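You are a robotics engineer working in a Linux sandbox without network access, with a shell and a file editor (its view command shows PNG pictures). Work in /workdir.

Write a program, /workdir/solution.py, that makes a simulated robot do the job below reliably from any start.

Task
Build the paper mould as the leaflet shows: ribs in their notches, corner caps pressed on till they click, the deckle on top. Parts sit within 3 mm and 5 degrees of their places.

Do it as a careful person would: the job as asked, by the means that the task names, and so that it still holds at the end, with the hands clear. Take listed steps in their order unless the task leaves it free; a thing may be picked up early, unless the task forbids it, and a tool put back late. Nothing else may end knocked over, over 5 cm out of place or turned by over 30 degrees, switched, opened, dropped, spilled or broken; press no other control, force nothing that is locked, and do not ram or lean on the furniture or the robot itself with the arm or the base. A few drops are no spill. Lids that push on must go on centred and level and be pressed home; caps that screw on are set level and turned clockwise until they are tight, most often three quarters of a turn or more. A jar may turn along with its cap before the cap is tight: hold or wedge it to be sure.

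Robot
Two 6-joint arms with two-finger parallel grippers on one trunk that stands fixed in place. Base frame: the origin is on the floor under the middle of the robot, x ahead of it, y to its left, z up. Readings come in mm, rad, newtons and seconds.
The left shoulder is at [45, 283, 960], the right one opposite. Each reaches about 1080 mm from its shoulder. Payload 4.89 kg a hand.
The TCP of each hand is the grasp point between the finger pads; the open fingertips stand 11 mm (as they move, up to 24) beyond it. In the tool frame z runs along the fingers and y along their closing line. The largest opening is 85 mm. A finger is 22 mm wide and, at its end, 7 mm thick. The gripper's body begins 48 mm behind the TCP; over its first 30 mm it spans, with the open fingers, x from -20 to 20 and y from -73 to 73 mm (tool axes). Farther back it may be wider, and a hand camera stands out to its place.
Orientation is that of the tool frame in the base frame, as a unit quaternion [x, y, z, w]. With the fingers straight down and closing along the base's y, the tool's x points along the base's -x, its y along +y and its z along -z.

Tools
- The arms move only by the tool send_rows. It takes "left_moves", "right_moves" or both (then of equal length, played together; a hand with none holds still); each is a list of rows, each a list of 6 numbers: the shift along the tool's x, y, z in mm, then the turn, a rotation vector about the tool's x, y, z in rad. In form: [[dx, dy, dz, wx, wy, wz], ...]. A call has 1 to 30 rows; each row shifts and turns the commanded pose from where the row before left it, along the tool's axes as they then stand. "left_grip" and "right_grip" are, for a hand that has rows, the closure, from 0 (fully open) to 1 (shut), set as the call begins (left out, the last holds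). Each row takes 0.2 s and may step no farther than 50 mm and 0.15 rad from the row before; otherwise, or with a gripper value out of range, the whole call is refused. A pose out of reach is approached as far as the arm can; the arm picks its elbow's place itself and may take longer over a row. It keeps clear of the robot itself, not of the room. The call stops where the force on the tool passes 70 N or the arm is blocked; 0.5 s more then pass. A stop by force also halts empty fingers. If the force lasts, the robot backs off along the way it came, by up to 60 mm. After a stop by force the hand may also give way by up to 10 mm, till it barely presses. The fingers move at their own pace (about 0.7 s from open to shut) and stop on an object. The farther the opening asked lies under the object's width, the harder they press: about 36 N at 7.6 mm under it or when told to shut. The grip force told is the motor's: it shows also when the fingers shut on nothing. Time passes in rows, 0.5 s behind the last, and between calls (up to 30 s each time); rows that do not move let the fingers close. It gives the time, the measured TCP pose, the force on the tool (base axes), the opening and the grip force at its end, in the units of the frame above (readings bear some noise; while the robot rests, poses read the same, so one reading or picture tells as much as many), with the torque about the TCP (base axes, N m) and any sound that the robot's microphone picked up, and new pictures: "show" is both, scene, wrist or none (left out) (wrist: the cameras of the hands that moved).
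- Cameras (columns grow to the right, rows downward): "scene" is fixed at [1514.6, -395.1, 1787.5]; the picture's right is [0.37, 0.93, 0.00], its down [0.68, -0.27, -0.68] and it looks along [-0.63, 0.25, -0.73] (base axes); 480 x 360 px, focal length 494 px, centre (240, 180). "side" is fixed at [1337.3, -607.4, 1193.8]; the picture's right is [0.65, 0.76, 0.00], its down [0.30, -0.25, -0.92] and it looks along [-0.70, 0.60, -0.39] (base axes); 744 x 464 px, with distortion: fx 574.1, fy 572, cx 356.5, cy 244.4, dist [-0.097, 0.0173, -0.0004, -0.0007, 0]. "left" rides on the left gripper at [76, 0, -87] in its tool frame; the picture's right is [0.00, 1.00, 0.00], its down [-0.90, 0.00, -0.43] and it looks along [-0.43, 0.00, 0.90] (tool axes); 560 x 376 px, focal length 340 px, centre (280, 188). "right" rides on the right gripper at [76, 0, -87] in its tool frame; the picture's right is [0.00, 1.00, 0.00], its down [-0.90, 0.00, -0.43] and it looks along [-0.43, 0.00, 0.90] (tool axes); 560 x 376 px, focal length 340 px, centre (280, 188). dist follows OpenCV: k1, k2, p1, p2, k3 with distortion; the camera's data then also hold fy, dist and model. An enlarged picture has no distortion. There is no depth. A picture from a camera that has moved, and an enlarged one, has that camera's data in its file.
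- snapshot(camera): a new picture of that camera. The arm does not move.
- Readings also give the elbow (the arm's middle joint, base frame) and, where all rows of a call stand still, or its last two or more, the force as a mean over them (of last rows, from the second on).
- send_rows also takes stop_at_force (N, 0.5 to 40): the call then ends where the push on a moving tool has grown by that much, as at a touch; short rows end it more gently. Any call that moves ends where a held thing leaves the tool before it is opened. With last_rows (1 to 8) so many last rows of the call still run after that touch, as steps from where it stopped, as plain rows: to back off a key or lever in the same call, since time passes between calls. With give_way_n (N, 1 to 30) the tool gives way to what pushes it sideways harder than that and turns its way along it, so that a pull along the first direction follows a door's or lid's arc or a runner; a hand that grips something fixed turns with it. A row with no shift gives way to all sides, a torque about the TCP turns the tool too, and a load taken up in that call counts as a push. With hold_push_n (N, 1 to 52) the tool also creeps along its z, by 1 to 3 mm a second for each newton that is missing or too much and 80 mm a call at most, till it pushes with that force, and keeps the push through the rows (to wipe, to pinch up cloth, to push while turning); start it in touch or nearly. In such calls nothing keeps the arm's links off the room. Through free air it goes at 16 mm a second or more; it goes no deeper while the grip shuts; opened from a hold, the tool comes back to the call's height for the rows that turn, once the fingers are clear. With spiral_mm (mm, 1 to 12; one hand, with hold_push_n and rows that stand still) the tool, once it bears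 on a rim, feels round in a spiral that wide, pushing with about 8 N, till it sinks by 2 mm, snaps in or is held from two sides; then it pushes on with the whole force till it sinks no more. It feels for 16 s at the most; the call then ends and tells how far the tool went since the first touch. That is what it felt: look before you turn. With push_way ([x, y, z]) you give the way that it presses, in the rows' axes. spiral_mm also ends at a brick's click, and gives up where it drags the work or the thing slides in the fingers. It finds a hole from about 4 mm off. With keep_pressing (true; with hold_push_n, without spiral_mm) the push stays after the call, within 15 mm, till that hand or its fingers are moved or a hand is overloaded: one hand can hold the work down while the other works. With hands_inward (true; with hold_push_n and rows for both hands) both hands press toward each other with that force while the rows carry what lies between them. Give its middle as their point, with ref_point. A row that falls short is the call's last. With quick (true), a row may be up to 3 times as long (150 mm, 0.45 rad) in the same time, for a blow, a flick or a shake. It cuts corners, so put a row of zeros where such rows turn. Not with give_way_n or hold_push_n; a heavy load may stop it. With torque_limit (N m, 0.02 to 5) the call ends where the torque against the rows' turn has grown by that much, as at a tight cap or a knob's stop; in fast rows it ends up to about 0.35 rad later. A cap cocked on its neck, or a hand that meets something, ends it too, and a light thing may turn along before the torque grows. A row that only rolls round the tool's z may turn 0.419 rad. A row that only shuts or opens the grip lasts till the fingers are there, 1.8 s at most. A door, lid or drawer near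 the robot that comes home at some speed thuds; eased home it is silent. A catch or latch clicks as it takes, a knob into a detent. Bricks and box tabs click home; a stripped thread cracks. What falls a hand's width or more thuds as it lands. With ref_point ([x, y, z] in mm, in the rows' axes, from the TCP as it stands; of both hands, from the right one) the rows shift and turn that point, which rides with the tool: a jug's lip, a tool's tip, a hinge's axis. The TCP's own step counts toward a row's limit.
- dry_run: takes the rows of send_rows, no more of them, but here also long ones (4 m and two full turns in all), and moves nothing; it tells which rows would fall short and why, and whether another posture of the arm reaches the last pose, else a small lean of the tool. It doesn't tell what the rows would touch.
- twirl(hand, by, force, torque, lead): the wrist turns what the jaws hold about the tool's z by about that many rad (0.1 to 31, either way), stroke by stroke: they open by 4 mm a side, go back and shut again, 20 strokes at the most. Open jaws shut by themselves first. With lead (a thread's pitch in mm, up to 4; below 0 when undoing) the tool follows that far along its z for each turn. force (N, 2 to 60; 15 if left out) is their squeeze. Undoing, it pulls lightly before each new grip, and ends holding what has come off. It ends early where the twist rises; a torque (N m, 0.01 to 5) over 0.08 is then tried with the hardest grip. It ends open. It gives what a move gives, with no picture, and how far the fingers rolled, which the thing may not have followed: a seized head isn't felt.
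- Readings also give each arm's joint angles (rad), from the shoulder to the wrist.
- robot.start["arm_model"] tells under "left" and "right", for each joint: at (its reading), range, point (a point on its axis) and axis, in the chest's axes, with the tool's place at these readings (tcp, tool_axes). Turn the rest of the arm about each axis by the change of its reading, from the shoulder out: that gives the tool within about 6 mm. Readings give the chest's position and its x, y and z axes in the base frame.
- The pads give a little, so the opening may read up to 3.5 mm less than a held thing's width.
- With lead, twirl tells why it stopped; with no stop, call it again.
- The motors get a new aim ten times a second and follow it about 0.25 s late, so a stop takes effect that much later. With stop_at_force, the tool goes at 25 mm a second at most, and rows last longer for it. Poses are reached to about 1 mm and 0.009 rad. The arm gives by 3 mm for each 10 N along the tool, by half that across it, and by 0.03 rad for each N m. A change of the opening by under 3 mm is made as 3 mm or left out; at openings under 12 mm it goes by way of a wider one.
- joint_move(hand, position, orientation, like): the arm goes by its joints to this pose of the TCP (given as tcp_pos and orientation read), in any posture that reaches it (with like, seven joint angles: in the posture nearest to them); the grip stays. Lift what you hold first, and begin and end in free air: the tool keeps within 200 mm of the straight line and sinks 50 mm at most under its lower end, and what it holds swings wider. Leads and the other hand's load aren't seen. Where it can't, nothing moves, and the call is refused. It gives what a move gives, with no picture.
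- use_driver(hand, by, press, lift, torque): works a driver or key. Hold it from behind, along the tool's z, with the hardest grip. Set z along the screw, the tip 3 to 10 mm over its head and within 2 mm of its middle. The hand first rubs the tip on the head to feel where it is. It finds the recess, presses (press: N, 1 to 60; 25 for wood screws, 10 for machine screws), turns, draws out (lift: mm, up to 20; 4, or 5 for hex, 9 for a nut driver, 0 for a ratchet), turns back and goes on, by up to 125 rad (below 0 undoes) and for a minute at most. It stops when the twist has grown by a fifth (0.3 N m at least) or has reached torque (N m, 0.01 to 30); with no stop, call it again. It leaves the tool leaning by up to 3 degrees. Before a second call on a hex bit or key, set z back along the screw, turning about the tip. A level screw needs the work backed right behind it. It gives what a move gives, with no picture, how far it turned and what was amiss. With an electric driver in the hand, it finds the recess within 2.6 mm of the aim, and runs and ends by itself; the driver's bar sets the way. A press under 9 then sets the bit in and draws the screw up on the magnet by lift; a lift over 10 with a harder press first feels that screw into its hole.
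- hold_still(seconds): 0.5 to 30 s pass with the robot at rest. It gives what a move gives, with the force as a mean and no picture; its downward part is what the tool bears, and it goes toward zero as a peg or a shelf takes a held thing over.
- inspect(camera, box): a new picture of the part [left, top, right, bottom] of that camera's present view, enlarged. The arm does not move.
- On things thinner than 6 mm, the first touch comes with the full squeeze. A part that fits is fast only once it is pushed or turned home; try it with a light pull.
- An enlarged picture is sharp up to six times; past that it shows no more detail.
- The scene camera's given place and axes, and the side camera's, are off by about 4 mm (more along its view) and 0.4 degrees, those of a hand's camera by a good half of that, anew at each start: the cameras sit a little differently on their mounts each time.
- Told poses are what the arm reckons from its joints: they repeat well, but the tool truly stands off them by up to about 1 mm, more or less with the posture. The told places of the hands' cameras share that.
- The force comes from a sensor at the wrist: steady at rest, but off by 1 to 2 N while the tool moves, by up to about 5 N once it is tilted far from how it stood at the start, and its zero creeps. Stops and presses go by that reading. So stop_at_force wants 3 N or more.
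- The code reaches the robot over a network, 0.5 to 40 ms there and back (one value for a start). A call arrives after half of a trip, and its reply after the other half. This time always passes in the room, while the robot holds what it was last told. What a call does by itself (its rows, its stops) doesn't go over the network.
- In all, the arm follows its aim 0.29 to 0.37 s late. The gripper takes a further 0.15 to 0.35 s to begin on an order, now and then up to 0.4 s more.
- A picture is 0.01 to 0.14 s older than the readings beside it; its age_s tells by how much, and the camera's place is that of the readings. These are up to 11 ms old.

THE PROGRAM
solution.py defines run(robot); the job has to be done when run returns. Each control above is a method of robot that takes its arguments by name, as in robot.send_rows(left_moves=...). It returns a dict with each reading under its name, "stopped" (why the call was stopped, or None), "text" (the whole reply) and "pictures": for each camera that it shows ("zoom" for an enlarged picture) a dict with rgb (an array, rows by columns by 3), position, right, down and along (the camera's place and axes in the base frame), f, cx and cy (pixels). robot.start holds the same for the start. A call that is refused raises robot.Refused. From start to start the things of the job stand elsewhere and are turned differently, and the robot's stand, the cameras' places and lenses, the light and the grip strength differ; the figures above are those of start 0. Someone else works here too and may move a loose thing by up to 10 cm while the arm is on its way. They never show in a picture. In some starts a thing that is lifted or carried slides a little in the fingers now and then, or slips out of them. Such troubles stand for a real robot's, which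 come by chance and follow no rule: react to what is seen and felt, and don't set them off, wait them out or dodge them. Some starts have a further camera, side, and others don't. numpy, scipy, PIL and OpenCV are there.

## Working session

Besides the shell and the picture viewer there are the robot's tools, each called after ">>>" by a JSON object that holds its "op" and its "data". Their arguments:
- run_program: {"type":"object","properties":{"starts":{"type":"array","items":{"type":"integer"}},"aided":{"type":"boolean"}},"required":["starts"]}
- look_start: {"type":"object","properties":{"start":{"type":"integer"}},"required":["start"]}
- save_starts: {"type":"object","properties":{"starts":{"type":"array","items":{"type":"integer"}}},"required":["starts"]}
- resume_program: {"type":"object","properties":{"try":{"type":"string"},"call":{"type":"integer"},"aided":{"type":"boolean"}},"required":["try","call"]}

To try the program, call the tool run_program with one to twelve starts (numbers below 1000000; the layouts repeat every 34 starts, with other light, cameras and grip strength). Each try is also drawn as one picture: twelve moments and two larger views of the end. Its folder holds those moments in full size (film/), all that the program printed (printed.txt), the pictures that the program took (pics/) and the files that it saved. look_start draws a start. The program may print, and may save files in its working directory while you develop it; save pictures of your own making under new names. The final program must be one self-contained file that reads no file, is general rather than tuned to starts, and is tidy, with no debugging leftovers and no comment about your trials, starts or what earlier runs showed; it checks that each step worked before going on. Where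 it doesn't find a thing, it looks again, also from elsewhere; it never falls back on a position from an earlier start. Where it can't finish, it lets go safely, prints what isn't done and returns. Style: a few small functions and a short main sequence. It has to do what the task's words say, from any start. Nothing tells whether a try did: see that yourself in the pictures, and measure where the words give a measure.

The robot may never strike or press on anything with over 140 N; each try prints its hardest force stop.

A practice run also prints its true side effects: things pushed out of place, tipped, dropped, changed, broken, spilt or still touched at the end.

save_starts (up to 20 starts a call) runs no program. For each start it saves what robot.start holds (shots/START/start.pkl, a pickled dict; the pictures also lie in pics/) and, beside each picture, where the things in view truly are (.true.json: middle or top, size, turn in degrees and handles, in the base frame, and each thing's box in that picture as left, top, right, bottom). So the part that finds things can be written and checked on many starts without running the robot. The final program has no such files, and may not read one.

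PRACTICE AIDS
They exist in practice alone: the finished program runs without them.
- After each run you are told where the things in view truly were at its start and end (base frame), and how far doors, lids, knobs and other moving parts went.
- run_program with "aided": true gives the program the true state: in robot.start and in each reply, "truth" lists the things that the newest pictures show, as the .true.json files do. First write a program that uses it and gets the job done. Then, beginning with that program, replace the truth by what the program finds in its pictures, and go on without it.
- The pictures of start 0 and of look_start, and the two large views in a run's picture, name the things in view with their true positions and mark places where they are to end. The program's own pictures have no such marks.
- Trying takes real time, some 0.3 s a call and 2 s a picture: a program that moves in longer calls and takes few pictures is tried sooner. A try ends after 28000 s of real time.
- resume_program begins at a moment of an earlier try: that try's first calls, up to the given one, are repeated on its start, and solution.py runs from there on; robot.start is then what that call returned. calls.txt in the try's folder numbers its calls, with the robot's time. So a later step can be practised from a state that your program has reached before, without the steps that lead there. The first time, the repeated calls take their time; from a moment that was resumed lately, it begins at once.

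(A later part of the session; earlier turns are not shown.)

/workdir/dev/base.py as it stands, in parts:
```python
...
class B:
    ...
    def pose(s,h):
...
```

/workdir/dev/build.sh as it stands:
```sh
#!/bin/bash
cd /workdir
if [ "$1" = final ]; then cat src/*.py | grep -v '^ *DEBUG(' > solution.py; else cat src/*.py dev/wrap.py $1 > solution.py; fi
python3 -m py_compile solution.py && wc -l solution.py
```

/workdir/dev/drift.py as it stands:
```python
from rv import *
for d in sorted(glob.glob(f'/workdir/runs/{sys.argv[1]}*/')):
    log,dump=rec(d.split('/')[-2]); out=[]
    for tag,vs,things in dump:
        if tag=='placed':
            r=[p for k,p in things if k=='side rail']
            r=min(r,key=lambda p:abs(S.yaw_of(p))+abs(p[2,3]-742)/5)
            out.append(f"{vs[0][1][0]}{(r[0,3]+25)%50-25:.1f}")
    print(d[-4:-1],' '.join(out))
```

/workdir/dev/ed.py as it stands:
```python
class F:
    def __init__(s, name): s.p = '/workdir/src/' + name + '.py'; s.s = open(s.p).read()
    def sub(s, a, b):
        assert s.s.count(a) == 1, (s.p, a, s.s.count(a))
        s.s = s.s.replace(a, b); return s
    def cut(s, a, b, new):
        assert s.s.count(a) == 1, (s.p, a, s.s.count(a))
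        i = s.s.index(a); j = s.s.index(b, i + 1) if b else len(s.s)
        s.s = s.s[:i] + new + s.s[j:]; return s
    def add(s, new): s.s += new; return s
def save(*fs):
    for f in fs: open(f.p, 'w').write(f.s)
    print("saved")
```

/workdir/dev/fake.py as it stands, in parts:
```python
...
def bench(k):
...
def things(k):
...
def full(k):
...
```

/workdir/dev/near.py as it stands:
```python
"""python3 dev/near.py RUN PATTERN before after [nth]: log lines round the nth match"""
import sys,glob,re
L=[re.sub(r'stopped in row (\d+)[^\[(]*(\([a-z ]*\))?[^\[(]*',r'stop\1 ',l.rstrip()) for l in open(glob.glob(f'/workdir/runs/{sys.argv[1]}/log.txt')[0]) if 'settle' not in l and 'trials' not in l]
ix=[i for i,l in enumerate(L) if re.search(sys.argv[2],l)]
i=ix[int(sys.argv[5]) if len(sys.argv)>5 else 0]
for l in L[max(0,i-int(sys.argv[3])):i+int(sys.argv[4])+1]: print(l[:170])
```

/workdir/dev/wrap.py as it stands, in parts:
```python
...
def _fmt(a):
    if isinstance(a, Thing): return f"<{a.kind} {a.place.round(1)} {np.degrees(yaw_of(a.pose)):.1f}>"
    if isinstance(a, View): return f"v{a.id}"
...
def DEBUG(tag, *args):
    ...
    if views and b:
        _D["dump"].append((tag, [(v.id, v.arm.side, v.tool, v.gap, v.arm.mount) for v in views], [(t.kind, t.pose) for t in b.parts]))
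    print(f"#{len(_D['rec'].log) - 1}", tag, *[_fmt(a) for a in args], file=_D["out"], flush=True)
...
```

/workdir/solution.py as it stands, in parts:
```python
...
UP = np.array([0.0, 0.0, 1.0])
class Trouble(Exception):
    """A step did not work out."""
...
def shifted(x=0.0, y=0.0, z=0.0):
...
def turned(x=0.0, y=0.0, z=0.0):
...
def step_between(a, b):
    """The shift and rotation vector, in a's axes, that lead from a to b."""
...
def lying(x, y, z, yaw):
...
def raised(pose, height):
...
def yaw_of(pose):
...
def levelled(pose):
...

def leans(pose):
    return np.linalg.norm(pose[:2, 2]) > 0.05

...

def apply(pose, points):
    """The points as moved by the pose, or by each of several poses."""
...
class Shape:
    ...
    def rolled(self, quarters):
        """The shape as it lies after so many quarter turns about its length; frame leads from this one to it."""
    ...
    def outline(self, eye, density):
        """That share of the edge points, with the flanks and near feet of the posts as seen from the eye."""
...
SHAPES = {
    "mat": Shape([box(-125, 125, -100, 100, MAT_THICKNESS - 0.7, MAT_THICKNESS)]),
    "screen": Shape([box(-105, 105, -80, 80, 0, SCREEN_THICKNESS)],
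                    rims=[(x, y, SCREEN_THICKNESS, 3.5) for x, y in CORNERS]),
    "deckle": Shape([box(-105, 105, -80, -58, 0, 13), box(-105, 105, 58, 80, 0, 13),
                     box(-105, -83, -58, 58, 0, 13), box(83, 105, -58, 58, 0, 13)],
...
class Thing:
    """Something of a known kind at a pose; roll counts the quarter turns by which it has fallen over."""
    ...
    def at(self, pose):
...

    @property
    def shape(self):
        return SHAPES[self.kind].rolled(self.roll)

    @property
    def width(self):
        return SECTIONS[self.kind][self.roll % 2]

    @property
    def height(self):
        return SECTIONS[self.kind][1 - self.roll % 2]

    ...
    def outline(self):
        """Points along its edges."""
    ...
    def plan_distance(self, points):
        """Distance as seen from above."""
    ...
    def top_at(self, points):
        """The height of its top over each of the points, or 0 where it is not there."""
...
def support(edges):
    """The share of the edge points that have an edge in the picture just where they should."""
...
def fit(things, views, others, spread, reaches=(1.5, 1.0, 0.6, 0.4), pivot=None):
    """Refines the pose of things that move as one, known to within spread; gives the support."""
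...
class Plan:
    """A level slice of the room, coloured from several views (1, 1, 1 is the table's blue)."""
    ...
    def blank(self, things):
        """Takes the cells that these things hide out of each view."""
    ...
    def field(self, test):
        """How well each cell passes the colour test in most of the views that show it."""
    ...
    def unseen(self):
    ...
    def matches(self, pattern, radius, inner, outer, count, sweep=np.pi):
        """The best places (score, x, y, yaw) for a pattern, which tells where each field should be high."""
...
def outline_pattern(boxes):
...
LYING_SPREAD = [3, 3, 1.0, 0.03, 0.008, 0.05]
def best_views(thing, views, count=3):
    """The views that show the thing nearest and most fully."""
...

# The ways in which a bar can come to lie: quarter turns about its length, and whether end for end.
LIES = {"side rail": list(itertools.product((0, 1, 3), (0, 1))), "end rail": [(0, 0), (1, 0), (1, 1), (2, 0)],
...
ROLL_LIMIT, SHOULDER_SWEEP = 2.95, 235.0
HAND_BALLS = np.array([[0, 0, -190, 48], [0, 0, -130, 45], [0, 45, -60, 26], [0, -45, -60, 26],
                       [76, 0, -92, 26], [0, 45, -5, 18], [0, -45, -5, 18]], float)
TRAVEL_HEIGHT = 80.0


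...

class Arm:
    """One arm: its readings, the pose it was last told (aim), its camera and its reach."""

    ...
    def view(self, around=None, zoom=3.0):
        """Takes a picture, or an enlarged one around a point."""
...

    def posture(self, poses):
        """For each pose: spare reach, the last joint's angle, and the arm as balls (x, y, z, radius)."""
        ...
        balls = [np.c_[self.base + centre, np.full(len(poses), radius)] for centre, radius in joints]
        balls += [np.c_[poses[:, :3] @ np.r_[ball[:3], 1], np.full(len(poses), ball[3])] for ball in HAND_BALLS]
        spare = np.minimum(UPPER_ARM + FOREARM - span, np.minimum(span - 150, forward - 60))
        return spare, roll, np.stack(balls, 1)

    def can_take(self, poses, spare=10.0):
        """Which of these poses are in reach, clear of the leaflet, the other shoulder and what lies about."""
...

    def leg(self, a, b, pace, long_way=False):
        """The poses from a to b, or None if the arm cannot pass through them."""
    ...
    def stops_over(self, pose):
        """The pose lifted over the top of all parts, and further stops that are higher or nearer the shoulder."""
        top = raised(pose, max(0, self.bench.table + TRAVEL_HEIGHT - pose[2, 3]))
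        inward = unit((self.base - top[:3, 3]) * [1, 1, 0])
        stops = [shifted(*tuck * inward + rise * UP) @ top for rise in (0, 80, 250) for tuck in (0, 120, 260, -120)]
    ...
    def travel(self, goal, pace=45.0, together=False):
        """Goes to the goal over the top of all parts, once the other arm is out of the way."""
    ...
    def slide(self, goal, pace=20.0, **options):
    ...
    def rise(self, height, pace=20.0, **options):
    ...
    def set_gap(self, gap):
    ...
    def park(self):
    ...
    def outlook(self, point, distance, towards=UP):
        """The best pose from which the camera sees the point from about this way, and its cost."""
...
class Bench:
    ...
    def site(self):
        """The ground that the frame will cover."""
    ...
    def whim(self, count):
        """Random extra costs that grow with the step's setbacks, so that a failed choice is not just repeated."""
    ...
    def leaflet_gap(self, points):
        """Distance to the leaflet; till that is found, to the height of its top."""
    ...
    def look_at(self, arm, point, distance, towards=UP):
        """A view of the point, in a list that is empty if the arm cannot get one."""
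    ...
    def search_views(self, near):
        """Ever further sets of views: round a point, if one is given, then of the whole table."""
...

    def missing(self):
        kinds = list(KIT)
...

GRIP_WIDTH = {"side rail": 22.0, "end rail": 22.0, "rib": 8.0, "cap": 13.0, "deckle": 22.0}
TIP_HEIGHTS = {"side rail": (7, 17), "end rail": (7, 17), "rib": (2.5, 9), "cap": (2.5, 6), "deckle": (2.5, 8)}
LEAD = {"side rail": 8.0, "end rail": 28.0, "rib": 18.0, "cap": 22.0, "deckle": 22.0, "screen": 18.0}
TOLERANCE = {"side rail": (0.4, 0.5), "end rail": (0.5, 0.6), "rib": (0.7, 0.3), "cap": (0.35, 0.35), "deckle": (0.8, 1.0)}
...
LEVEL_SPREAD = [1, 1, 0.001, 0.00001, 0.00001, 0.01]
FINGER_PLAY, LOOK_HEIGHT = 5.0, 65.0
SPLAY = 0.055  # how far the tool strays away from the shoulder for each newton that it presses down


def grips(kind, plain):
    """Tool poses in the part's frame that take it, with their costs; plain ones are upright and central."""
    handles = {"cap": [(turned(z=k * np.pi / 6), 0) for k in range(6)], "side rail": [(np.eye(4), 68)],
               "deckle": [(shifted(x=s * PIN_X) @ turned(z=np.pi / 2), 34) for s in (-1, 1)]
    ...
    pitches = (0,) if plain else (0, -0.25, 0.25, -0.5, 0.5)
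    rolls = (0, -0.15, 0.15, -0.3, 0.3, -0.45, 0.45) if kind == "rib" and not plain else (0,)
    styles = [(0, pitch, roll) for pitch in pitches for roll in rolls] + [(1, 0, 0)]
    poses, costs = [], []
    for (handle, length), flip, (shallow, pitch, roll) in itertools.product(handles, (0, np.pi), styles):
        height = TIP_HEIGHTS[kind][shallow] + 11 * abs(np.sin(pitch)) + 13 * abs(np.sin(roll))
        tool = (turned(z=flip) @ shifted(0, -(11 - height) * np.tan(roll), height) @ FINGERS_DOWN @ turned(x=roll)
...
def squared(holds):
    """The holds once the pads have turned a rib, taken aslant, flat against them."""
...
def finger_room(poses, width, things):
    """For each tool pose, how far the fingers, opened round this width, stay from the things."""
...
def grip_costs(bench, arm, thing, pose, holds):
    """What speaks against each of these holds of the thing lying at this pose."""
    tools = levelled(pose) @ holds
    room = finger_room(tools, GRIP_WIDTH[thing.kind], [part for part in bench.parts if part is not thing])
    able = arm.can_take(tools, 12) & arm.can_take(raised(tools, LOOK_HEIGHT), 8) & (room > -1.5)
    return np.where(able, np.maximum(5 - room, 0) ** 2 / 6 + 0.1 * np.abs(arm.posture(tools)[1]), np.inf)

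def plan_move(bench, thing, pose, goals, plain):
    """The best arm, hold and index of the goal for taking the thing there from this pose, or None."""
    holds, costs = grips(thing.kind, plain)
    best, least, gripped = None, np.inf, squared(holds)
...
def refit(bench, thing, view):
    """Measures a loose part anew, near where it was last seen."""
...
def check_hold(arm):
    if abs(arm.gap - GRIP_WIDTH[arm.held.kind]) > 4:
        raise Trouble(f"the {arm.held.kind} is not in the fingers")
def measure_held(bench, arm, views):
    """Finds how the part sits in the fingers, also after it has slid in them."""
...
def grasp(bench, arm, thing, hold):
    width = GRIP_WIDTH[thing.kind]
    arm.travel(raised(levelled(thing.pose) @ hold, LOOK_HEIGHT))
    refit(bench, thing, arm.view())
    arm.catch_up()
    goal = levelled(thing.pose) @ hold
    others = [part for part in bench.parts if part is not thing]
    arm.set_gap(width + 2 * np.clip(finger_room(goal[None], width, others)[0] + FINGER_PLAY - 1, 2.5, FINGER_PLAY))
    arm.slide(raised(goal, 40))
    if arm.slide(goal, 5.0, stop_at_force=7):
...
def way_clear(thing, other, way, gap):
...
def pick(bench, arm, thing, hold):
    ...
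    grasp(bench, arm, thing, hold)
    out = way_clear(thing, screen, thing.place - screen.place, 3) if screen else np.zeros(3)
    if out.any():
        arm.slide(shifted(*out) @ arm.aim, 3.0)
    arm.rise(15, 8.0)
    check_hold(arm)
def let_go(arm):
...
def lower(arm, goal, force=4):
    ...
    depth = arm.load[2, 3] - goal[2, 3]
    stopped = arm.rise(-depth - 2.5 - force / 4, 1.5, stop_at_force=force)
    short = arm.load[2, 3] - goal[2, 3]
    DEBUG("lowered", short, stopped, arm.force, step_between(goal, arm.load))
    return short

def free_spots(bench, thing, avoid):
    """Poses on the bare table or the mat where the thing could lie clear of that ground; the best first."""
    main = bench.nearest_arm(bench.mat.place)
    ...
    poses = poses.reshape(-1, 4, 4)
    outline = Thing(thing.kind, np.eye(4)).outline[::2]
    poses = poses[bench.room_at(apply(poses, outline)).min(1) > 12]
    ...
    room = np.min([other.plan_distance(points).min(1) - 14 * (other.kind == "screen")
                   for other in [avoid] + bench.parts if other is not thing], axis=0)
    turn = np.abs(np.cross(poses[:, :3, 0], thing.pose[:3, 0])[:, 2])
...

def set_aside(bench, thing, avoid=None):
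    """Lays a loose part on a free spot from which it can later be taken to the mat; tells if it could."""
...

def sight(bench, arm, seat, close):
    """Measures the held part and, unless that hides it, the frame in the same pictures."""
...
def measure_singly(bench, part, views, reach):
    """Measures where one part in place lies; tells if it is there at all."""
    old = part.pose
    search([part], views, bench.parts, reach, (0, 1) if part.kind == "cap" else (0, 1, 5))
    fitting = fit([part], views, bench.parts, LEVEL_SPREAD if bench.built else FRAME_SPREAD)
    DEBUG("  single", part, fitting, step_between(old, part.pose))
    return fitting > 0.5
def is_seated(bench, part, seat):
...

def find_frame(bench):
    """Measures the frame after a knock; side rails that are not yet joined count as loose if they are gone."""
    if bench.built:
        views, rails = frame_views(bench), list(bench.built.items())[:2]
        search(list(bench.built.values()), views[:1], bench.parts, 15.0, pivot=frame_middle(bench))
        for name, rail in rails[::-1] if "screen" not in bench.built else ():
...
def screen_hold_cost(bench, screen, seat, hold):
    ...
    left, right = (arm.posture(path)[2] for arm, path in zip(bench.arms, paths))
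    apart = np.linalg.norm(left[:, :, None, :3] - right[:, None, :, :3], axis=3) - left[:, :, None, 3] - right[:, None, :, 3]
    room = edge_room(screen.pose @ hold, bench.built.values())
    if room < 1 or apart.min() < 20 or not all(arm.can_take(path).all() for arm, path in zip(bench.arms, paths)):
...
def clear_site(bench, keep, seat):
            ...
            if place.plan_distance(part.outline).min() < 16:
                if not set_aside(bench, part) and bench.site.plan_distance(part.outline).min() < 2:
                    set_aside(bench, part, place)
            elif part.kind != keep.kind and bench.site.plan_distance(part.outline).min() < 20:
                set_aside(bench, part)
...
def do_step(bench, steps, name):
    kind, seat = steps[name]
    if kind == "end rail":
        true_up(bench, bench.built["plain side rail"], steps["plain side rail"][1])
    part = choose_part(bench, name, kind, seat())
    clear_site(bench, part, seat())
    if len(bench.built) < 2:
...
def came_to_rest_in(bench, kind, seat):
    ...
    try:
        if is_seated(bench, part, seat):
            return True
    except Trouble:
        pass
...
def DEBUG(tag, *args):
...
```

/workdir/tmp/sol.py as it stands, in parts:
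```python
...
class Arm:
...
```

View /workdir/tmp/a.png

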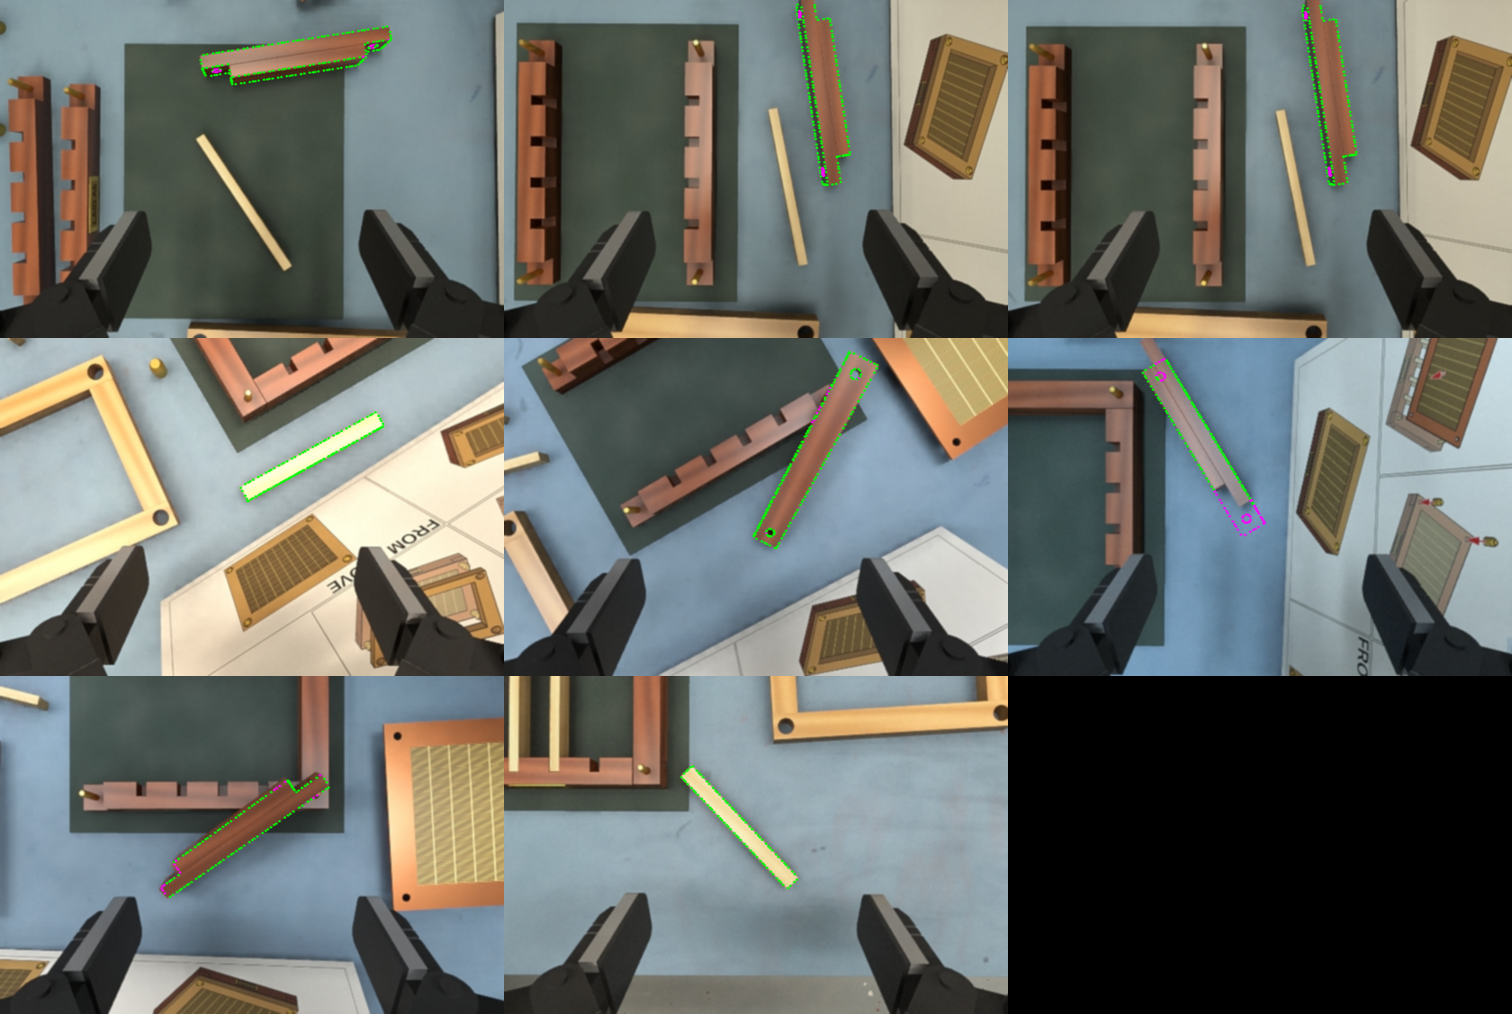

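```bash
cd /workdir; python3 - <<'EOF'
import glob,re,collections
cnt=collections.Counter(); drops=collections.Counter()
for d in sorted(glob.glob('runs/0[12]*_start*')):
    try: L=open(d+'/log.txt').read().split('\n')
    except: continue
    n=0;out=[];kind=None
    for l in L:
        if ' gripped ' in l:
            m=re.search(r'<([a-z ]+) \[',l); 
            if m: kind=m[1]; n+=1; cnt[kind]+=1
        if ' TROUBLE ' in l and ('left the tool' in l or 'lost' in l or 'not in the fingers' in l):
            out.append(f'{n}:{kind}'); drops[kind]+=1
    if out: print(d[5:],n,out)
print(cnt,drops)
EOF
```

```text
013_start3 3 ['3:side rail']
016_start0 14 ['10:rib']
019_start103 9 ['5:end rail']
020_start107 15 ['3:end rail']
020_start113 17 ['13:cap']
021_start100 19 ['8:rib']
021_start101 18 ['5:end rail']
021_start107 15 ['8:rib']
021_start110 19 ['3:side rail', '15:cap', '16:cap', '17:cap', '18:cap', '19:cap']
021_start111 19 ['4:side rail']
022_start117 19 ['9:rib', '13:rib']
022_start118 20 ['4:side rail', '7:end rail', '7:end rail']
022_start121 16 ['1:rib', '15:deckle']
022_start122 17 ['1:side rail', '1:side rail']
022_start123 10 ['1:end rail', '6:end rail']
023_start128 16 ['4:end rail']
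023_start129 13 ['8:rib', '11:rib', '12:rib', '13:rib']
023_start131 8 ['5:end rail', '8:end rail']
023_start133 9 ['9:rib']
Counter({'rib': 289, 'cap': 177, 'end rail': 131, 'side rail': 101, 'deckle': 36}) Counter({'rib': 11, 'end rail': 10, 'side rail': 6, 'cap': 6, 'deckle': 1})
```

```bash
cd /workdir; python3 dev/near.py 020_start113 'TROUBLE' 6 6 | cut -c1-200; echo ------; python3 dev/near.py 021_start110 'TROUBLE cap|TROUBLE the cap' 4 3 | cut -c1-220 | head -30; echo -----; python3 dev/near.py 022_start121 'TROUBLE' 4 14 1 | cut -c1-220
```

```text
#367   single <cap [557.5   0.  768. ] 0.2> 1.00 [-0.17 -0.19 0.00|-0 -0 -0.0]
#367 placed <cap [557.5   0.  768. ] 0.2> True 0.11 (v365 v366 v367)
#367 STEP cap 2
#367 fit in <cap [624.8 -63.3 740.4] -0.0> left P[-0.   0.  26.5][-180.    0.  150.]
#369 refit <cap [624.5 -63.4 740.3] -0.0> 1.00 v369
#373 gripped <cap [624.5 -63.4 740.3] -0.0> 0.00 [-0.65 -0.42 0.33|8 -2 -1.7]
#373 TROUBLE the cap is not in the fingers
#374 put back P[624.9 -64.1 766.5][-179.6    0.1  150.1] 0.00 v374
#381 frame 0.99 [-0.11 -0.15 -0.16|0 -0 -0.7] (v379 v380 v381)
#390 loose (<deckle [948.4  21.  741. ] 66.6> <cap [432.4 -41.4 740.3] 0.0> <cap [ 328.  -164.3  740.3] 0.0> <cap [571.5 -74.1 740.5] -0.0>) ()
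#390 STEP cap 2
#390 fit in <cap [571.5 -74.1 740.5] -0.0> right P[-0.  -0.  26.5][-180.    0. -150.]
#392 refit <cap [571.6 -74.2 740.4] 0.0> 1.00 v392
------
#442 STEP cap 4
#442 fit in <cap [ 238.  -239.8  739. ] 0.0> left P[-0.   0.  26.5][-180.    0.  150.]
#445 refit <cap [ 239.6 -241.   738.9] -0.0> 1.00 v445
#449 gripped <cap [ 239.6 -241.   738.9] -0.0> 0.00 [2.43 7.08 -35.28|1 2 -8.1]
#449 TROUBLE the cap is not in the fingers
#450 put back P[ 241.  -233.7  800.7][-180.    -0.1  150.5] 0.00 v450
#457 frame 0.97 [0.48 1.23 -1.03|1 0 -3.3] (v455 v456 v457)
#466 loose (<deckle [882.2  34.6 738.6] -2.0> <cap [ 239.  -240.2  739.4] -0.0>) ()
-----
#476 frame 0.91 [-0.43 0.04 -0.68|2 -0 -0.3] (v476)
#478 refit <deckle [864.5  96.6 740.2] -11.7> 0.90 v478
#482 gripped <deckle [864.5  96.6 740.2] -11.7> 22.00 [-0.02 0.73 0.00|-4 2 -5.2]
#484 STOPPED stop5 
#484 TROUBLE the left arm did not get to [508.  21. 848.]: stop5 
#485 put back P[712.5  94.2 825.2][179.7  -0.3  80.9] 0.00 v485
#492 frame 0.98 [0.02 -0.21 0.49|-1 -0 0.4] (v490 v491 v492)
#500 loose (<deckle [858.8  97.4 740.4] -10.8>) ()
#500 STEP deckle
#500 fit in <deckle [858.8  97.4 740.4] -10.8> left P[-94.    0.   26.5][180.   0.  90.]
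#502 frame 0.92 [-0.16 0.23 -0.55|1 0 -0.5] (v502)
#504 refit <deckle [858.8  97.9 740.5] -10.8> 0.90 v504
#508 gripped <deckle [858.8  97.9 740.5] -10.8> 22.00 [-0.19 0.40 -0.13|-3 -5 5.5]
#511 held <deckle [601.4  21.2 821.6] -0.5> (0.90 0.89) [-0.18 0.12 -0.35|-5 -0 5.0] (v511)
#514 held <deckle [601.2  20.8 789.2] -0.6> (0.93 0.93) [0.05 0.03 0.07|1 -0 -0.2] (v513 v514)
#514 align 0 [0.65 -1.16 -0.00|0 0 0.8] 1.26
#517 held <deckle [602.1  19.4 788.1] -0.8> (0.89 0.90) [0.00 -0.10 0.04|2 -0 -0.2] (v516 v517)
#517 align 1 [-0.25 0.23 -0.00|0 0 4.0] 0.73
#518 lowered 0.09 stop18 [-0.3 -0.3  1.2] [0.62 -0.36 0.09|-2 -3 -5.2]
```

```bash
cd /workdir; python3 - <<'EOF'
import glob,pickle,numpy as np,collections
m=collections.defaultdict(list)
for d in sorted(glob.glob('runs/02[23]_start*')):
    try: log,dump=pickle.load(open(d+'/rec.pkl','rb'))
    except Exception as e: continue
    best=collections.defaultdict(float)
    for tag,vs,th in dump:
        if tag in('refit','label'):
            for k,p in th:
                best[k]=max(best[k],np.linalg.norm(p[:2,2]))
    for k in best: m[k].append(round(best[k],3))
for k in m: print(k,sorted(m[k])[-8:])
EOF
grep -vE 'trials|single|settle' runs/023_start127/log.txt | cut -c1-260 | head -30
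```

```text
screen [np.float64(0.006), np.float64(0.006), np.float64(0.007), np.float64(0.007), np.float64(0.008), np.float64(0.011), np.float64(0.014), np.float64(0.016)]
deckle [np.float64(0.004), np.float64(0.004), np.float64(0.004), np.float64(0.005), np.float64(0.005), np.float64(0.006), np.float64(0.008), np.float64(0.009)]
side rail [np.float64(0.022), np.float64(0.022), np.float64(0.024), np.float64(0.026), np.float64(0.026), np.float64(0.028), np.float64(0.057), np.float64(0.127)]
end rail [np.float64(0.018), np.float64(0.02), np.float64(0.02), np.float64(0.021), np.float64(0.023), np.float64(0.024), np.float64(0.027), np.float64(0.04)]
rib [np.float64(0.043), np.float64(0.045), np.float64(0.048), np.float64(0.058), np.float64(0.06), np.float64(0.07), np.float64(0.073), np.float64(0.099)]
cap [np.float64(0.008), np.float64(0.008), np.float64(0.008), np.float64(0.009), np.float64(0.009), np.float64(0.009), np.float64(0.01), np.float64(0.012)]
#20 workplace 0.75 648.00 20.00 0.00 (0.53 642.00 206.00 0.00)
#45 calibration 0.85 P[650.2  19.8 739. ][ 0. -0.  0.] ([-1.08 0.17 -2.74|-1 -1 -0.6] [0.36 1.03 -3.67|-3 4 1.3])
#45 loose (<screen [395.5  82.6 755.8] 6.4> <deckle [727.2  85.5 740.6] 3.6> <side rail [ 709.4 -130.6  740.6] -134.9> <side rail [573.1 -13.2 741.2] -83.1> <end rail [ 426.  -125.7  740.1] 87.2> <end rail [ 470.3 -103.8  740. ] -88.4> <rib [ 821.  -119.7  739
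#45 STEP labelled side rail
#49 label (0.07 0.08) v49
#52 label (0.21 0.13) v52
#52 aside <side rail [ 709.5 -130.7  741. ] -135.0> P[ 686.2 -156.2  739. ][   0.     0.  -157.5] right P[ 0. -0. 31.][180.   0.  -0.]
#54 refit <side rail [ 709.  -130.3  741.6] -134.8> 0.99 v54
#58 gripped <side rail [ 709.  -130.3  741.6] -134.8> 22.00 [0.10 -0.75 0.28|9 -7 1.1]
#61 held <side rail [ 687.5 -157.3  753.3] -157.1> (0.97 0.96) [-0.28 0.34 -0.29|-1 9 4.1] (v61)
#62 lowered 1.84 stopped in row 11 (right hand): the force on the tool changed by as much as was asked; the commanded pose now lies on the row's line, as far along as the tool got [-0.1  0.1  0.9] [-0.57 1.64 1.84|5 9 7.5]
#66 refit <side rail [ 687.5 -157.2  739.9] -157.2> 0.99 v66
#66 fit in <side rail [574.1 -13.2 741.9] -83.1> right P[-0.  0. 31.][180.   0. 180.]
#68 refit <side rail [573.5 -13.1 742.3] -83.2> 0.95 v68
#72 gripped <side rail [573.5 -13.1 742.3] -83.2> 22.00 [-0.42 0.03 -0.11|-5 -3 3.2]
#75 held <side rail [650.6 -49.2 795.9] 0.2> (0.98 0.98) [-0.22 -0.19 -0.01|-1 3 2.8] (v75)
#78 held <side rail [651.1 -49.4 749.2] -0.0> (0.98 0.98) [-0.03 -0.03 0.02|-2 -0 -0.3] (v77 v78)
#78 align 0 [-0.93 0.18 -0.00|0 0 0.4] 2.31
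#81 held <side rail [650.2 -49.4 748.8] -0.0> (0.98 0.98) [0.00 -0.03 0.01|-2 -0 -0.1] (v80 v81)
#81 align 1 [0.02 0.19 -0.00|0 0 0.8] 0.53
#82 lowered 1.55 stopped in row 7 (right hand): the force on the tool changed by as much as was asked; the commanded pose now lies on the row's line, as far along as the tool got [-0.6 -0.2  0. ] [0.03 -0.24 1.55|2 -0 0.4]
#89 placed <side rail [650.5 -49.3 742.3] -0.0> True 0.31 (v87 v88 v89)
#89 STEP plain side rail
#89 TROUBLE a deckle lies in the way and cannot be moved
#90 put back P[678.5  20.5 903.7][-179.8  -25.5  179.8] 85.10 v90
#97 frame 0.94 [0.02 0.15 0.64|-1 -0 0.0] (v95 v96 v97)
#97 STEP plain side rail
#97 TROUBLE a deckle lies in the way and cannot be moved
#98 put back P[678.7  20.4 904.4][-179.8  -25.5  179.9] 85.10 v98
#105 frame 0.94 [-0.02 -0.14 -0.61|0 0 -0.1] (v103 v104 v105)
```

```bash
cd /workdir/dev; python3 - <<'EOF'
from ed import *
a=F('a_geom')
a.cut('def leans(pose):','def apply(','')
a.sub('''    @property
    def place(self):''','''    @property
    def leans(self):
        return np.abs(self.pose[2, :2]) @ self.shape.half > 3

    @property
    def settled(self):
        """Its pose, made level unless it leans."""
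        return self.pose if self.leans else levelled(self.pose)

    @property
    def place(self):''')
g=F('b_gfind')
g.cut('# The ways in which a bar can come to lie',None,'''# The ways in which a long part can come to lie: quarter turns about its length, and whether end for end.
LIES = {"side rail": list(itertools.product((0, 1, 3), (0, 1))), "end rail": [(0, 0), (1, 0), (1, 1), (2, 0)],
        "rib": [(0, 0), (1, 0)], "deckle": [(0, 0)]}
FALLEN_SPREAD = [5, 5, 4, 0.15, 0.08, 0.05]


def resting_pose(thing, others, table):
    """How the thing would come to rest if it were let down on to the table and the other things."""
    level, edges = levelled(thing.pose), thing.shape.edges[::2, :3]
    inset = apply(level, edges - np.sign(edges) * [2, 2, 0])
    floor = np.maximum(np.max([other.top_at(inset) for other in others], axis=0), table) - edges[:, 2]
    across = np.linspace(-0.3, 0.3, 31) if thing.kind == "deckle" else [0]
    slopes = np.array(list(itertools.product(np.linspace(-0.6, 0.6, 121), across)))
    heights = (floor - slopes @ edges[:, :2].T).max(1) + 0.01 * np.abs(slopes).sum(1)
    pitch, roll = np.arctan(slopes[heights.argmin()])
    return shifted(z=heights.min() - level[2, 3]) @ level @ turned(x=roll, y=-pitch)


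def recognise_fallen(kind, x, y, yaw, views, others, table):
    """Fits a part near this place in all the ways it can lie; gives the support and the part for each."""
    for roll, flip in LIES[kind]:
        thing = Thing(kind, lying(x, y, table, yaw + flip * np.pi), roll)
        chosen = best_views(thing, views, 4)
        for reach in (9.0, 3.0):
            thing.pose = resting_pose(thing, others, table)
            search([thing], chosen, others, reach)
        lifted = thing.place[2] > table + 3.5
        if lifted:
            search([thing], chosen, others, 6.0, (1, 2, 4))
        yield fit([thing], chosen, others, FALLEN_SPREAD if lifted else LYING_SPREAD, (2.5, 2, 1.5, 1, 0.6)), thing


def find_fallen(kind, near, views, others, table):
    """The likeliest part of this kind round a point, however it lies and on whatever, with its support."""
    places, shape = [], SHAPES[kind].rolled(int(kind == "rib"))
    for height in (6, 18, 30):
        plan = Plan(views, (*near[:2], table + height), (280, 280))
        plan.blank([other for other in others if other.kind != "mat"])
        warm = plan.field(is_part)
        places += plan.matches(outline_pattern(shape.solid), np.linalg.norm(shape.half),
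                               warm + np.float32(0.35 * plan.unseen()), 1 - warm, 2)
    places = sorted((place for place in places if place[0] > 0.4), reverse=True)[:4]
    trials = [trial for _, x, y, yaw in places for trial in recognise_fallen(kind, x, y, yaw, views, others, table)]
    DEBUG("fallen", [place[0] for place in places], " ".join(f"{t[1].roll}:{t[0]:.2f}" for t in trials))
    return max(trials, key=lambda trial: trial[0], default=(0, None))
''')
c=F('c_arm')
c.sub('''HAND_BALLS = np.array([[0, 0, -190, 48], [0, 0, -130, 45], [0, 45, -60, 26], [0, -45, -60, 26],
                       [76, 0, -92, 26], [0, 45, -5, 18], [0, -45, -5, 18]], float)
TRAVEL_HEIGHT = 80.0
''','''HAND_BALLS = [[0, 0, -190, 48], [0, 0, -130, 45], [0, 45, -60, 26], [0, -45, -60, 26], [76, 0, -92, 26]]
TRAVEL_HEIGHT, LOAD_HEIGHT = 80.0, 46.0
''')
c.sub('def posture(self, poses):','def posture(self, poses, gap=85.0):')
c.sub('''        balls += [np.c_[poses[:, :3] @ np.r_[ball[:3], 1], np.full(len(poses), ball[3])] for ball in HAND_BALLS]
''','''        hand = HAND_BALLS + [[0, side * min(gap / 2 + 6, 45), -5, 18] for side in (-1, 1)]
        balls += [np.c_[poses[:, :3] @ np.r_[ball[:3], 1], np.full(len(poses), ball[3])] for ball in hand]
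''')
c.cut('    def can_take(','    def leg(','''    def can_take(self, poses, spare=10.0, gap=85.0):
        """Which of these poses are in reach, clear of the leaflet, the other shoulder and what lies about."""
        left, roll, balls = self.posture(poses, gap)
        low = (balls[:, :-2, 2] - balls[:, :-2, 3]).min(1) < self.bench.table + 12
        room = (self.bench.leaflet_gap(balls[..., :3]) - balls[..., 3]).min(1)
        if self.held:
            room = np.minimum(room, self.bench.leaflet_gap(self.load_points(poses)).min(1))
        other = (np.linalg.norm(balls[..., :2] - self.base[:2] * [1, -1], axis=2) - balls[..., 3]).min(1)
        return (left > spare) & (np.abs(roll) < ROLL_LIMIT) & ~low & (room > 6) & (other > SHOULDER_SWEEP)

    def load_points(self, poses):
        """The held part's outline with the tool at each of these poses."""
        return apply(np.asarray(poses), self.held.at(np.linalg.inv(self.grip)).outline)

''')
c.sub('''        top = raised(pose, max(0, self.bench.table + TRAVEL_HEIGHT - pose[2, 3]))
''','''        sunk = LOAD_HEIGHT - self.load_points([pose])[..., 2].min() if self.held else -np.inf
        top = raised(pose, max(0, self.bench.table + max(TRAVEL_HEIGHT - pose[2, 3], sunk)))
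''')
c.sub('''class Arm:
''','''def distance_between(balls, others):
    """For each moment, how far two arms given as balls stay apart."""
    apart = np.linalg.norm(balls[:, :, None, :3] - others[:, None, :, :3], axis=3)
    return (apart - balls[:, :, None, 3] - others[:, None, :, 3]).min((1, 2))


class Arm:
''')
d=F('d_bench')
d.sub('''    def missing(self):''','''    def side_views(self, thing):
        """Slanting views of a long thing from both its sides."""
        views = []
        for side in (-1, 1):
            towards = np.cos(0.5) * UP + side * np.sin(0.5) * levelled(thing.pose)[:3, 1]
            sight = thing.place + 8 * UP, 130 + 1.3 * thing.radius, towards
            views += self.look_at(min(self.arms, key=lambda arm: arm.outlook(*sight)[1] + 0.2 * arm.parked), *sight)
        return views

    def find_lost_part(self, kind, near):
        """Looks round a point for a long part that may have fallen: from above, then from its sides."""
        views, others = next(self.search_views(near)), self.parts + [self.mat]
        for _ in range(3):
            fitting, part = find_fallen(kind, near, views, others, self.table) if views else (0, None)
            DEBUG("lost", fitting, part and part.roll, part and part.pose, views)
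            if part is None or len(views) > 4 and fitting > 0.75:
                break
            views, near = views + self.side_views(part), part.place
        if fitting > 0.6:
            self.loose.append(part)

    def missing(self):''')
e=F('e_handle')
e.cut('GRIP_WIDTH = {','LEAD = {','')
e.sub('''def grips(kind, plain):
    """Tool poses in the part's frame that take it, with their costs; plain ones are upright and central."""
''','''def grips(thing, plain):
    """Tool poses in the part's frame that take it, with their costs; plain ones are upright and central."""
    kind, tips = thing.kind, (7 if thing.height > 20 else 2.5, thing.height - 5)
''')
e.sub('''    rolls = (0, -0.15, 0.15, -0.3, 0.3, -0.45, 0.45) if kind == "rib" and not plain else (0,)
''','''    rolls = (0, -0.15, 0.15, -0.3, 0.3, -0.45, 0.45)[:1 if plain or kind != "rib" else 3 if thing.roll else 7]
''')
e.sub('TIP_HEIGHTS[kind][shallow]','tips[shallow]')
e.cut('''    tools = levelled(pose) @ holds
''','''    return np.where(able''','''    tools = thing.at(pose).settled @ holds
    room = finger_room(tools, thing.width, [part for part in bench.parts if part is not thing])
    able = arm.can_take(tools, 12, thing.width + 2 * FINGER_PLAY) & arm.can_take(raised(tools, LOOK_HEIGHT), 8) & (room > -1.5)
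''')
e.sub('grips(thing.kind, plain)','grips(thing, plain)')
e.sub('GRIP_WIDTH[arm.held.kind]','arm.held.width')
e.sub('''    width = GRIP_WIDTH[thing.kind]
    arm.travel(raised(levelled(thing.pose) @ hold, LOOK_HEIGHT))''','''    arm.travel(raised(thing.settled @ hold, LOOK_HEIGHT))''')
e.sub('''    goal = levelled(thing.pose) @ hold
    others = [part for part in bench.parts if part is not thing]
    arm.set_gap(width + 2 * np.clip(finger_room(goal[None], width, others)[0] + FINGER_PLAY - 1, 2.5, FINGER_PLAY))
''','''    goal = thing.settled @ hold
    room = finger_room(goal[None], thing.width, [part for part in bench.parts if part is not thing])[0]
    arm.set_gap(thing.width + 2 * np.clip(room + FINGER_PLAY - 1, 2.5, FINGER_PLAY))
''')
e.sub('''    out = way_clear(thing, screen, thing.place - screen.place, 3) if screen else np.zeros(3)
    if out.any():
        arm.slide(shifted(*out) @ arm.aim, 3.0)
''','''    if screen and thing.place[2] < screen.place[2] - 10:
        out = way_clear(thing, screen, thing.place - screen.place, 3)
        if out.any():
            arm.slide(shifted(*out) @ arm.aim, 3.0)
''')
e.sub('''    stopped = arm.rise(-depth - 2.5 - force / 4, 1.5, stop_at_force=force)''','''    arm.rise(-depth - 2.5 - force / 4, 1.5, stop_at_force=force)''')
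e.sub('DEBUG("lowered", short, stopped, arm.force','DEBUG("lowered", short, arm.force')
e.sub('''def free_spots(bench, thing, avoid):
    """Poses on the bare table or the mat where the thing could lie clear of that ground; the best first."""''','''def free_spots(bench, thing, obstacles):
    """Poses on the bare table or the mat where the thing could lie clear of these things; the best first."""''')
e.sub('Thing(thing.kind, np.eye(4)).outline[::2]','thing.at(np.eye(4)).outline[::2]')
e.sub('for other in [avoid] + bench.parts if other is not thing]','for other in obstacles if other is not thing]')
e.cut('def set_aside(','def sight(','''def handy_spots(bench, thing, obstacles):
    """The free spots from which the thing could later be taken to the mat."""
    on_mat = [bench.mat.pose @ shifted(z=30) @ turned(z=k * np.pi / 2) for k in range(4)]
    spots = free_spots(bench, thing, obstacles)[::3][:80]
    return (spot for spot in spots if plan_move(bench, thing, spot, on_mat, True))


def lay_down(bench, arm, spot):
    thing = arm.held
    arm.travel(raised(spot @ arm.grip, 15), 30.0)
    measure_held(bench, arm, [arm.view()])
    if Thing(thing.kind, arm.load @ np.linalg.inv(thing.shape.frame)).leans:
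        arm.slide(raised(spot @ arm.grip, 15), 5.0)
    lower(arm, spot)
    let_go(arm)
    thing.pose = lying(*thing.place[:2], spot[2, 3], yaw_of(thing.pose))
    refit(bench, thing, arm.view())


def set_aside(bench, thing, avoid=()):
    """Lays a loose part on a free spot, off the frame's ground or else off these things; tells if it could."""
    for spot in handy_spots(bench, thing, [*(avoid or [bench.site]), *bench.parts]):
        move = plan_move(bench, thing, thing.pose, [spot], False)
        if move:
            arm, hold, _ = move
            DEBUG("aside", thing, spot, arm.side, hold)
            pick(bench, arm, thing, hold)
            lay_down(bench, arm, spot)
            return True
    return False


def make_room_for(bench, thing):
    """Takes the smaller parts off a spot that would then be free for this one; tells if it could."""
    small = [part for part in bench.loose if part.radius < thing.radius - 10]
    spots = handy_spots(bench, thing, [bench.site] + [part for part in bench.parts if part not in small])
    choices = [(ground, [part for part in small if ground.plan_distance(part.outline).min() < 16])
               for ground in map(thing.at, itertools.islice(spots, 20))]
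    for ground, blockers in sorted(choices, key=lambda choice: len(choice[1]))[:3]:
        DEBUG("make room", ground, blockers)
        if all(set_aside(bench, part, [bench.site, ground]) for part in blockers):
            return True
    return False


def cheapest_holds(bench, arm, thing, pose, count):
    holds, costs = grips(thing, False)
    costs = costs + bench.whim(len(costs)) + grip_costs(bench, arm, thing, pose, holds)
    return [holds[i] for i in np.argsort(costs)[:count] if np.isfinite(costs[i])]


def plan_hand_over(bench, bar, righted, change):
    """Giver and taker with their holds, the bar's pose in the air between them, and the taker's spot; or None."""
    half_way = turned(*-step_between(np.eye(4), change)[3:] / 2)
    places = sorted(itertools.product(range(400, 801, 80), range(-240, 81, 80)), key=lambda p: np.linalg.norm(p - bar.place[:2]))
    meetings = np.array([lying(x, y, bench.table + MEETING_HEIGHT, yaw + flip) @ half_way
                         for x, y in places for yaw in (0, -0.4, 0.4) for flip in (0, np.pi)])

    def postures(arm, tools):
        able = (arm.sign * tools[:, 1, 2] < 0) & arm.can_take(tools, 20) & arm.can_take(tools @ shifted(z=-STAND_OFF), 20)
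        return able, arm.posture(tools, bar.height + 2 * FINGER_PLAY)[2]

    for spot in itertools.islice(handy_spots(bench, righted, [bench.site] + bench.parts), 0, 40, 4):
        for giver, taker in itertools.permutations(sorted(bench.arms, key=lambda arm: arm.parked)):
            gives = [(hold, *postures(giver, meetings @ squared(hold))) for hold in cheapest_holds(bench, giver, bar, bar.pose, 30)]
            takes = [(hold, *postures(taker, meetings @ change @ hold)) for hold in cheapest_holds(bench, taker, righted, spot, 50)]
            for (give, can_give, balls), (take, can_take, others) in itertools.product(gives, takes):
                able = np.flatnonzero(can_give & can_take)
                able = able[distance_between(balls[able], others[able]) > 15]
                if len(able) and np.allclose(take, squared(take)):
                    return giver, give, taker, take, meetings[able[0]], spot
    return None


def hand_over(bench, bar):
    """Gives a fallen bar a quarter turn by passing it from one hand to the other; tells if it could."""
    righted = Thing(bar.kind, levelled(bar.pose), 0 if bar.roll == 3 else bar.roll - 1)
    change = bar.shape.frame @ np.linalg.inv(righted.shape.frame)
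    plan = plan_hand_over(bench, bar, righted, change)
    if not plan:
        return False
    giver, give, taker, take, meeting, spot = plan
    DEBUG("hand over", bar, giver.side, give, take, meeting, spot)
    pick(bench, giver, bar, give)
    giver.travel(meeting @ giver.grip, 30.0)
    taker.travel(meeting @ change @ take @ shifted(z=-STAND_OFF), together=True)
    taker.set_gap(righted.width + 2 * FINGER_PLAY + 4)
    leaver = taker
    try:
        measure_held(bench, giver, [giver.view()])
        goal = giver.load @ change @ take
        if taker.slide(goal @ shifted(z=-35)) or taker.slide(goal, 4.0, stop_at_force=7):
            raise Trouble(f"the fingers met something on the way to the {bar.kind}")
        taker.set_gap(0)
        DEBUG("taken", taker.gap, taker.force, giver.force, step_between(goal, taker.pose), taker.view())
        if abs(taker.gap - righted.width) > 4:
            raise Trouble(f"the second hand got no hold of the {bar.kind}")
        bar.roll, giver.held, leaver = righted.roll, None, giver
        taker.held, taker.grip, taker.origin = bar, take, spot @ take
    finally:
        leaver.set_gap(leaver.gap + 2 * FINGER_PLAY)
        leaver.slide(leaver.aim @ shifted(z=-STAND_OFF), 10.0)
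        leaver.set_gap(85)
        leaver.park()
    lay_down(bench, taker, spot)
    return True


def stand_up(bench, part):
    """Brings a part that has fallen over, or leans on something, to lie upright."""
    for _ in range(5):
        if (part.roll or part.leans) and not (part.roll and hand_over(bench, part) or set_aside(bench, part)):
            break
    if part.roll or part.leans:
        raise Trouble(f"the fallen {part.kind} cannot be set upright")


''')
e.sub('FINGER_PLAY, LOOK_HEIGHT = 5.0, 65.0\n','FINGER_PLAY, LOOK_HEIGHT = 5.0, 65.0\nMEETING_HEIGHT, STAND_OFF = 110.0, 100.0\n')
e.sub('''    if Thing(thing.kind, arm.load @ np.linalg.inv(thing.shape.frame)).leans:
''','''    if thing.leans:
''')
e.sub('''    old = part.pose
    search([part]''','''    search([part]''')
e.sub('DEBUG("  single", part, fitting, step_between(old, part.pose))','DEBUG("  single", part, fitting)')
m=F('f_main')
m.sub('''    apart = np.linalg.norm(left[:, :, None, :3] - right[:, None, :, :3], axis=3) - left[:, :, None, 3] - right[:, None, :, 3]
''','''    apart = distance_between(left, right)
''')
m.sub('''                if not set_aside(bench, part) and bench.site.plan_distance(part.outline).min() < 2:
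                    set_aside(bench, part, place)
''','''                moved = set_aside(bench, part) or make_room_for(bench, part) and set_aside(bench, part)
                if not moved and bench.site.plan_distance(part.outline).min() < 2:
                    set_aside(bench, part, [place])
''')
m.sub('''    kind, seat = steps[name]
    if kind == "end rail":''','''    kind, seat = steps[name]
    for part in bench.loose:
        if part.kind in LIES:
            stand_up(bench, part)
    if kind == "end rail":''')
m.sub('''        if is_seated(bench, part, seat):
            return True
''','''        if is_seated(bench, part, seat) and (
                kind not in LIES or fit([part], bench.side_views(part), bench.parts, LEVEL_SPREAD) > 0.65):
            return True
''')
m.sub('''        find_frame(bench)
    if bench.missing():
''','''        find_frame(bench)
        if part and part.kind in LIES:
            bench.find_lost_part(part.kind, part.place)
    if bench.missing():
''')
save(a,g,c,d,e,m)
EOF
cd /workdir; dev/build.sh; grep -n 'GRIP_WIDTH\|TIP_HEIGHTS\|settled(' src/*.py; python3 -m pyflakes solution.py 2>/dev/null | head
```

```text
saved
1941 solution.py
src/a_geom.py:212:    def settled(self):
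```

```bash
cd /workdir/dev; python3 - <<'EOF'
from ed import *
d=F('d_bench')
d.cut('''        for _ in range(3):
            fitting, part = find_fallen''','''        if fitting > 0.6:''','''        fitting, part = find_fallen(kind, near, views, others, self.table) if views else (0, None)
        for doubt in (1.0, 0.75):
            if part and fitting <= doubt:
                views += self.side_views(part)
                fitting, part = find_fallen(kind, part.place, views, others, self.table)
        DEBUG("lost", fitting, part and part.roll, part and part.pose, views)
''')
save(d)
EOF
cd /workdir; sed -i 's/\[(t.kind, t.pose) for t in b.parts\]/[(t.kind, t.pose, t.roll) for t in b.parts]/; s/{a.kind} {a.place/{a.kind}{"~"*a.roll} {a.place/' dev/wrap.py; dev/build.sh; cat dev/fake.py | head -60; grep -n "Thing(" dev/rv.py dev/drift.py dev/sum.py
```

```text
saved
1941 solution.py
"""a bench without robot, from the truth of a layout"""
from dbg import *
from lay import truth
S.DEBUG=lambda *a:None
KIND={'labelled side rail':'side rail','plain side rail':'side rail','end rail':'end rail','mould rib':'rib','wire screen':'screen','deckle frame':'deckle','corner cap':'cap'}
class R: pass
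def bench(k):
    r=R(); r.start=pickle.load(open(f'/workdir/shots/{k}/start.pkl','rb'))
    return S.Bench(r)
def things(k):
    out=[]
    for t in truth(k):
        if t['name'] not in KIND: continue
        kind=KIND[t['name']]; yaw=np.radians(t['yaw'])+(np.pi/2 if kind in('rib','end rail') else 0)
        p=S.lying(t['centre'][0],t['centre'][1],t['foot_top_z'][0],yaw)
        if not any(o.kind==kind and np.linalg.norm(o.place-p[:3,3])<5 for o in out): out.append(S.Thing(kind,p))
    return out
def leaflet(k):
    t=[t for t in truth(k) if t['name']=='mould leaflet'][0]
    return S.lying(t['centre'][0],t['centre'][1],740,np.radians(t['yaw']))@S.shifted(y=-100)
def mat(k):
    st=pickle.load(open(f'/workdir/shots/{k%34}/start.pkl','rb')); best=None
    g=np.array([(x,y,742.) for x in range(-120,121,8) for y in range(-96,97,8)])
    for x in range(500,901,50):
        for y in range(-180,221,50):
            sc=0
            for cam in ('scene','left','right'):
                p=st['pictures'][cam]; d=g+(x,y,0)-p['position']; z=d@p['along']
                u=(p['cx']+p['f']*(d@p['right'])/z).astype(int); v=(p['cy']+p['f']*(d@p['down'])/z).astype(int)
                rgb=np.asarray(p['rgb'],float); ok=(u>=0)&(v>=0)&(u<rgb.shape[1])&(v<rgb.shape[0])
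                c=rgb[v[ok],u[ok]]
                sc+=(((c[:,1]>=c[:,0])&(c[:,1]>c[:,2]-4)&(c[:,1]<110)&(c[:,1]>22)).sum()-((c[:,2]>c[:,0]+18)&(c[:,2]>90)).sum())*(3 if cam=='scene' else 1)
            if best is None or sc>best[0]: best=(sc,x,y)
    return S.lying(best[1],best[2],740,0)
def full(k):
    b=bench(k); b.leaflet=leaflet(k); b.loose=things(k); b.mat=S.Thing('mat',mat(k)); return b
dev/rv.py:14:                return S.View(pic(log,i),a),[S.Thing(*t) for t in things],tag
```

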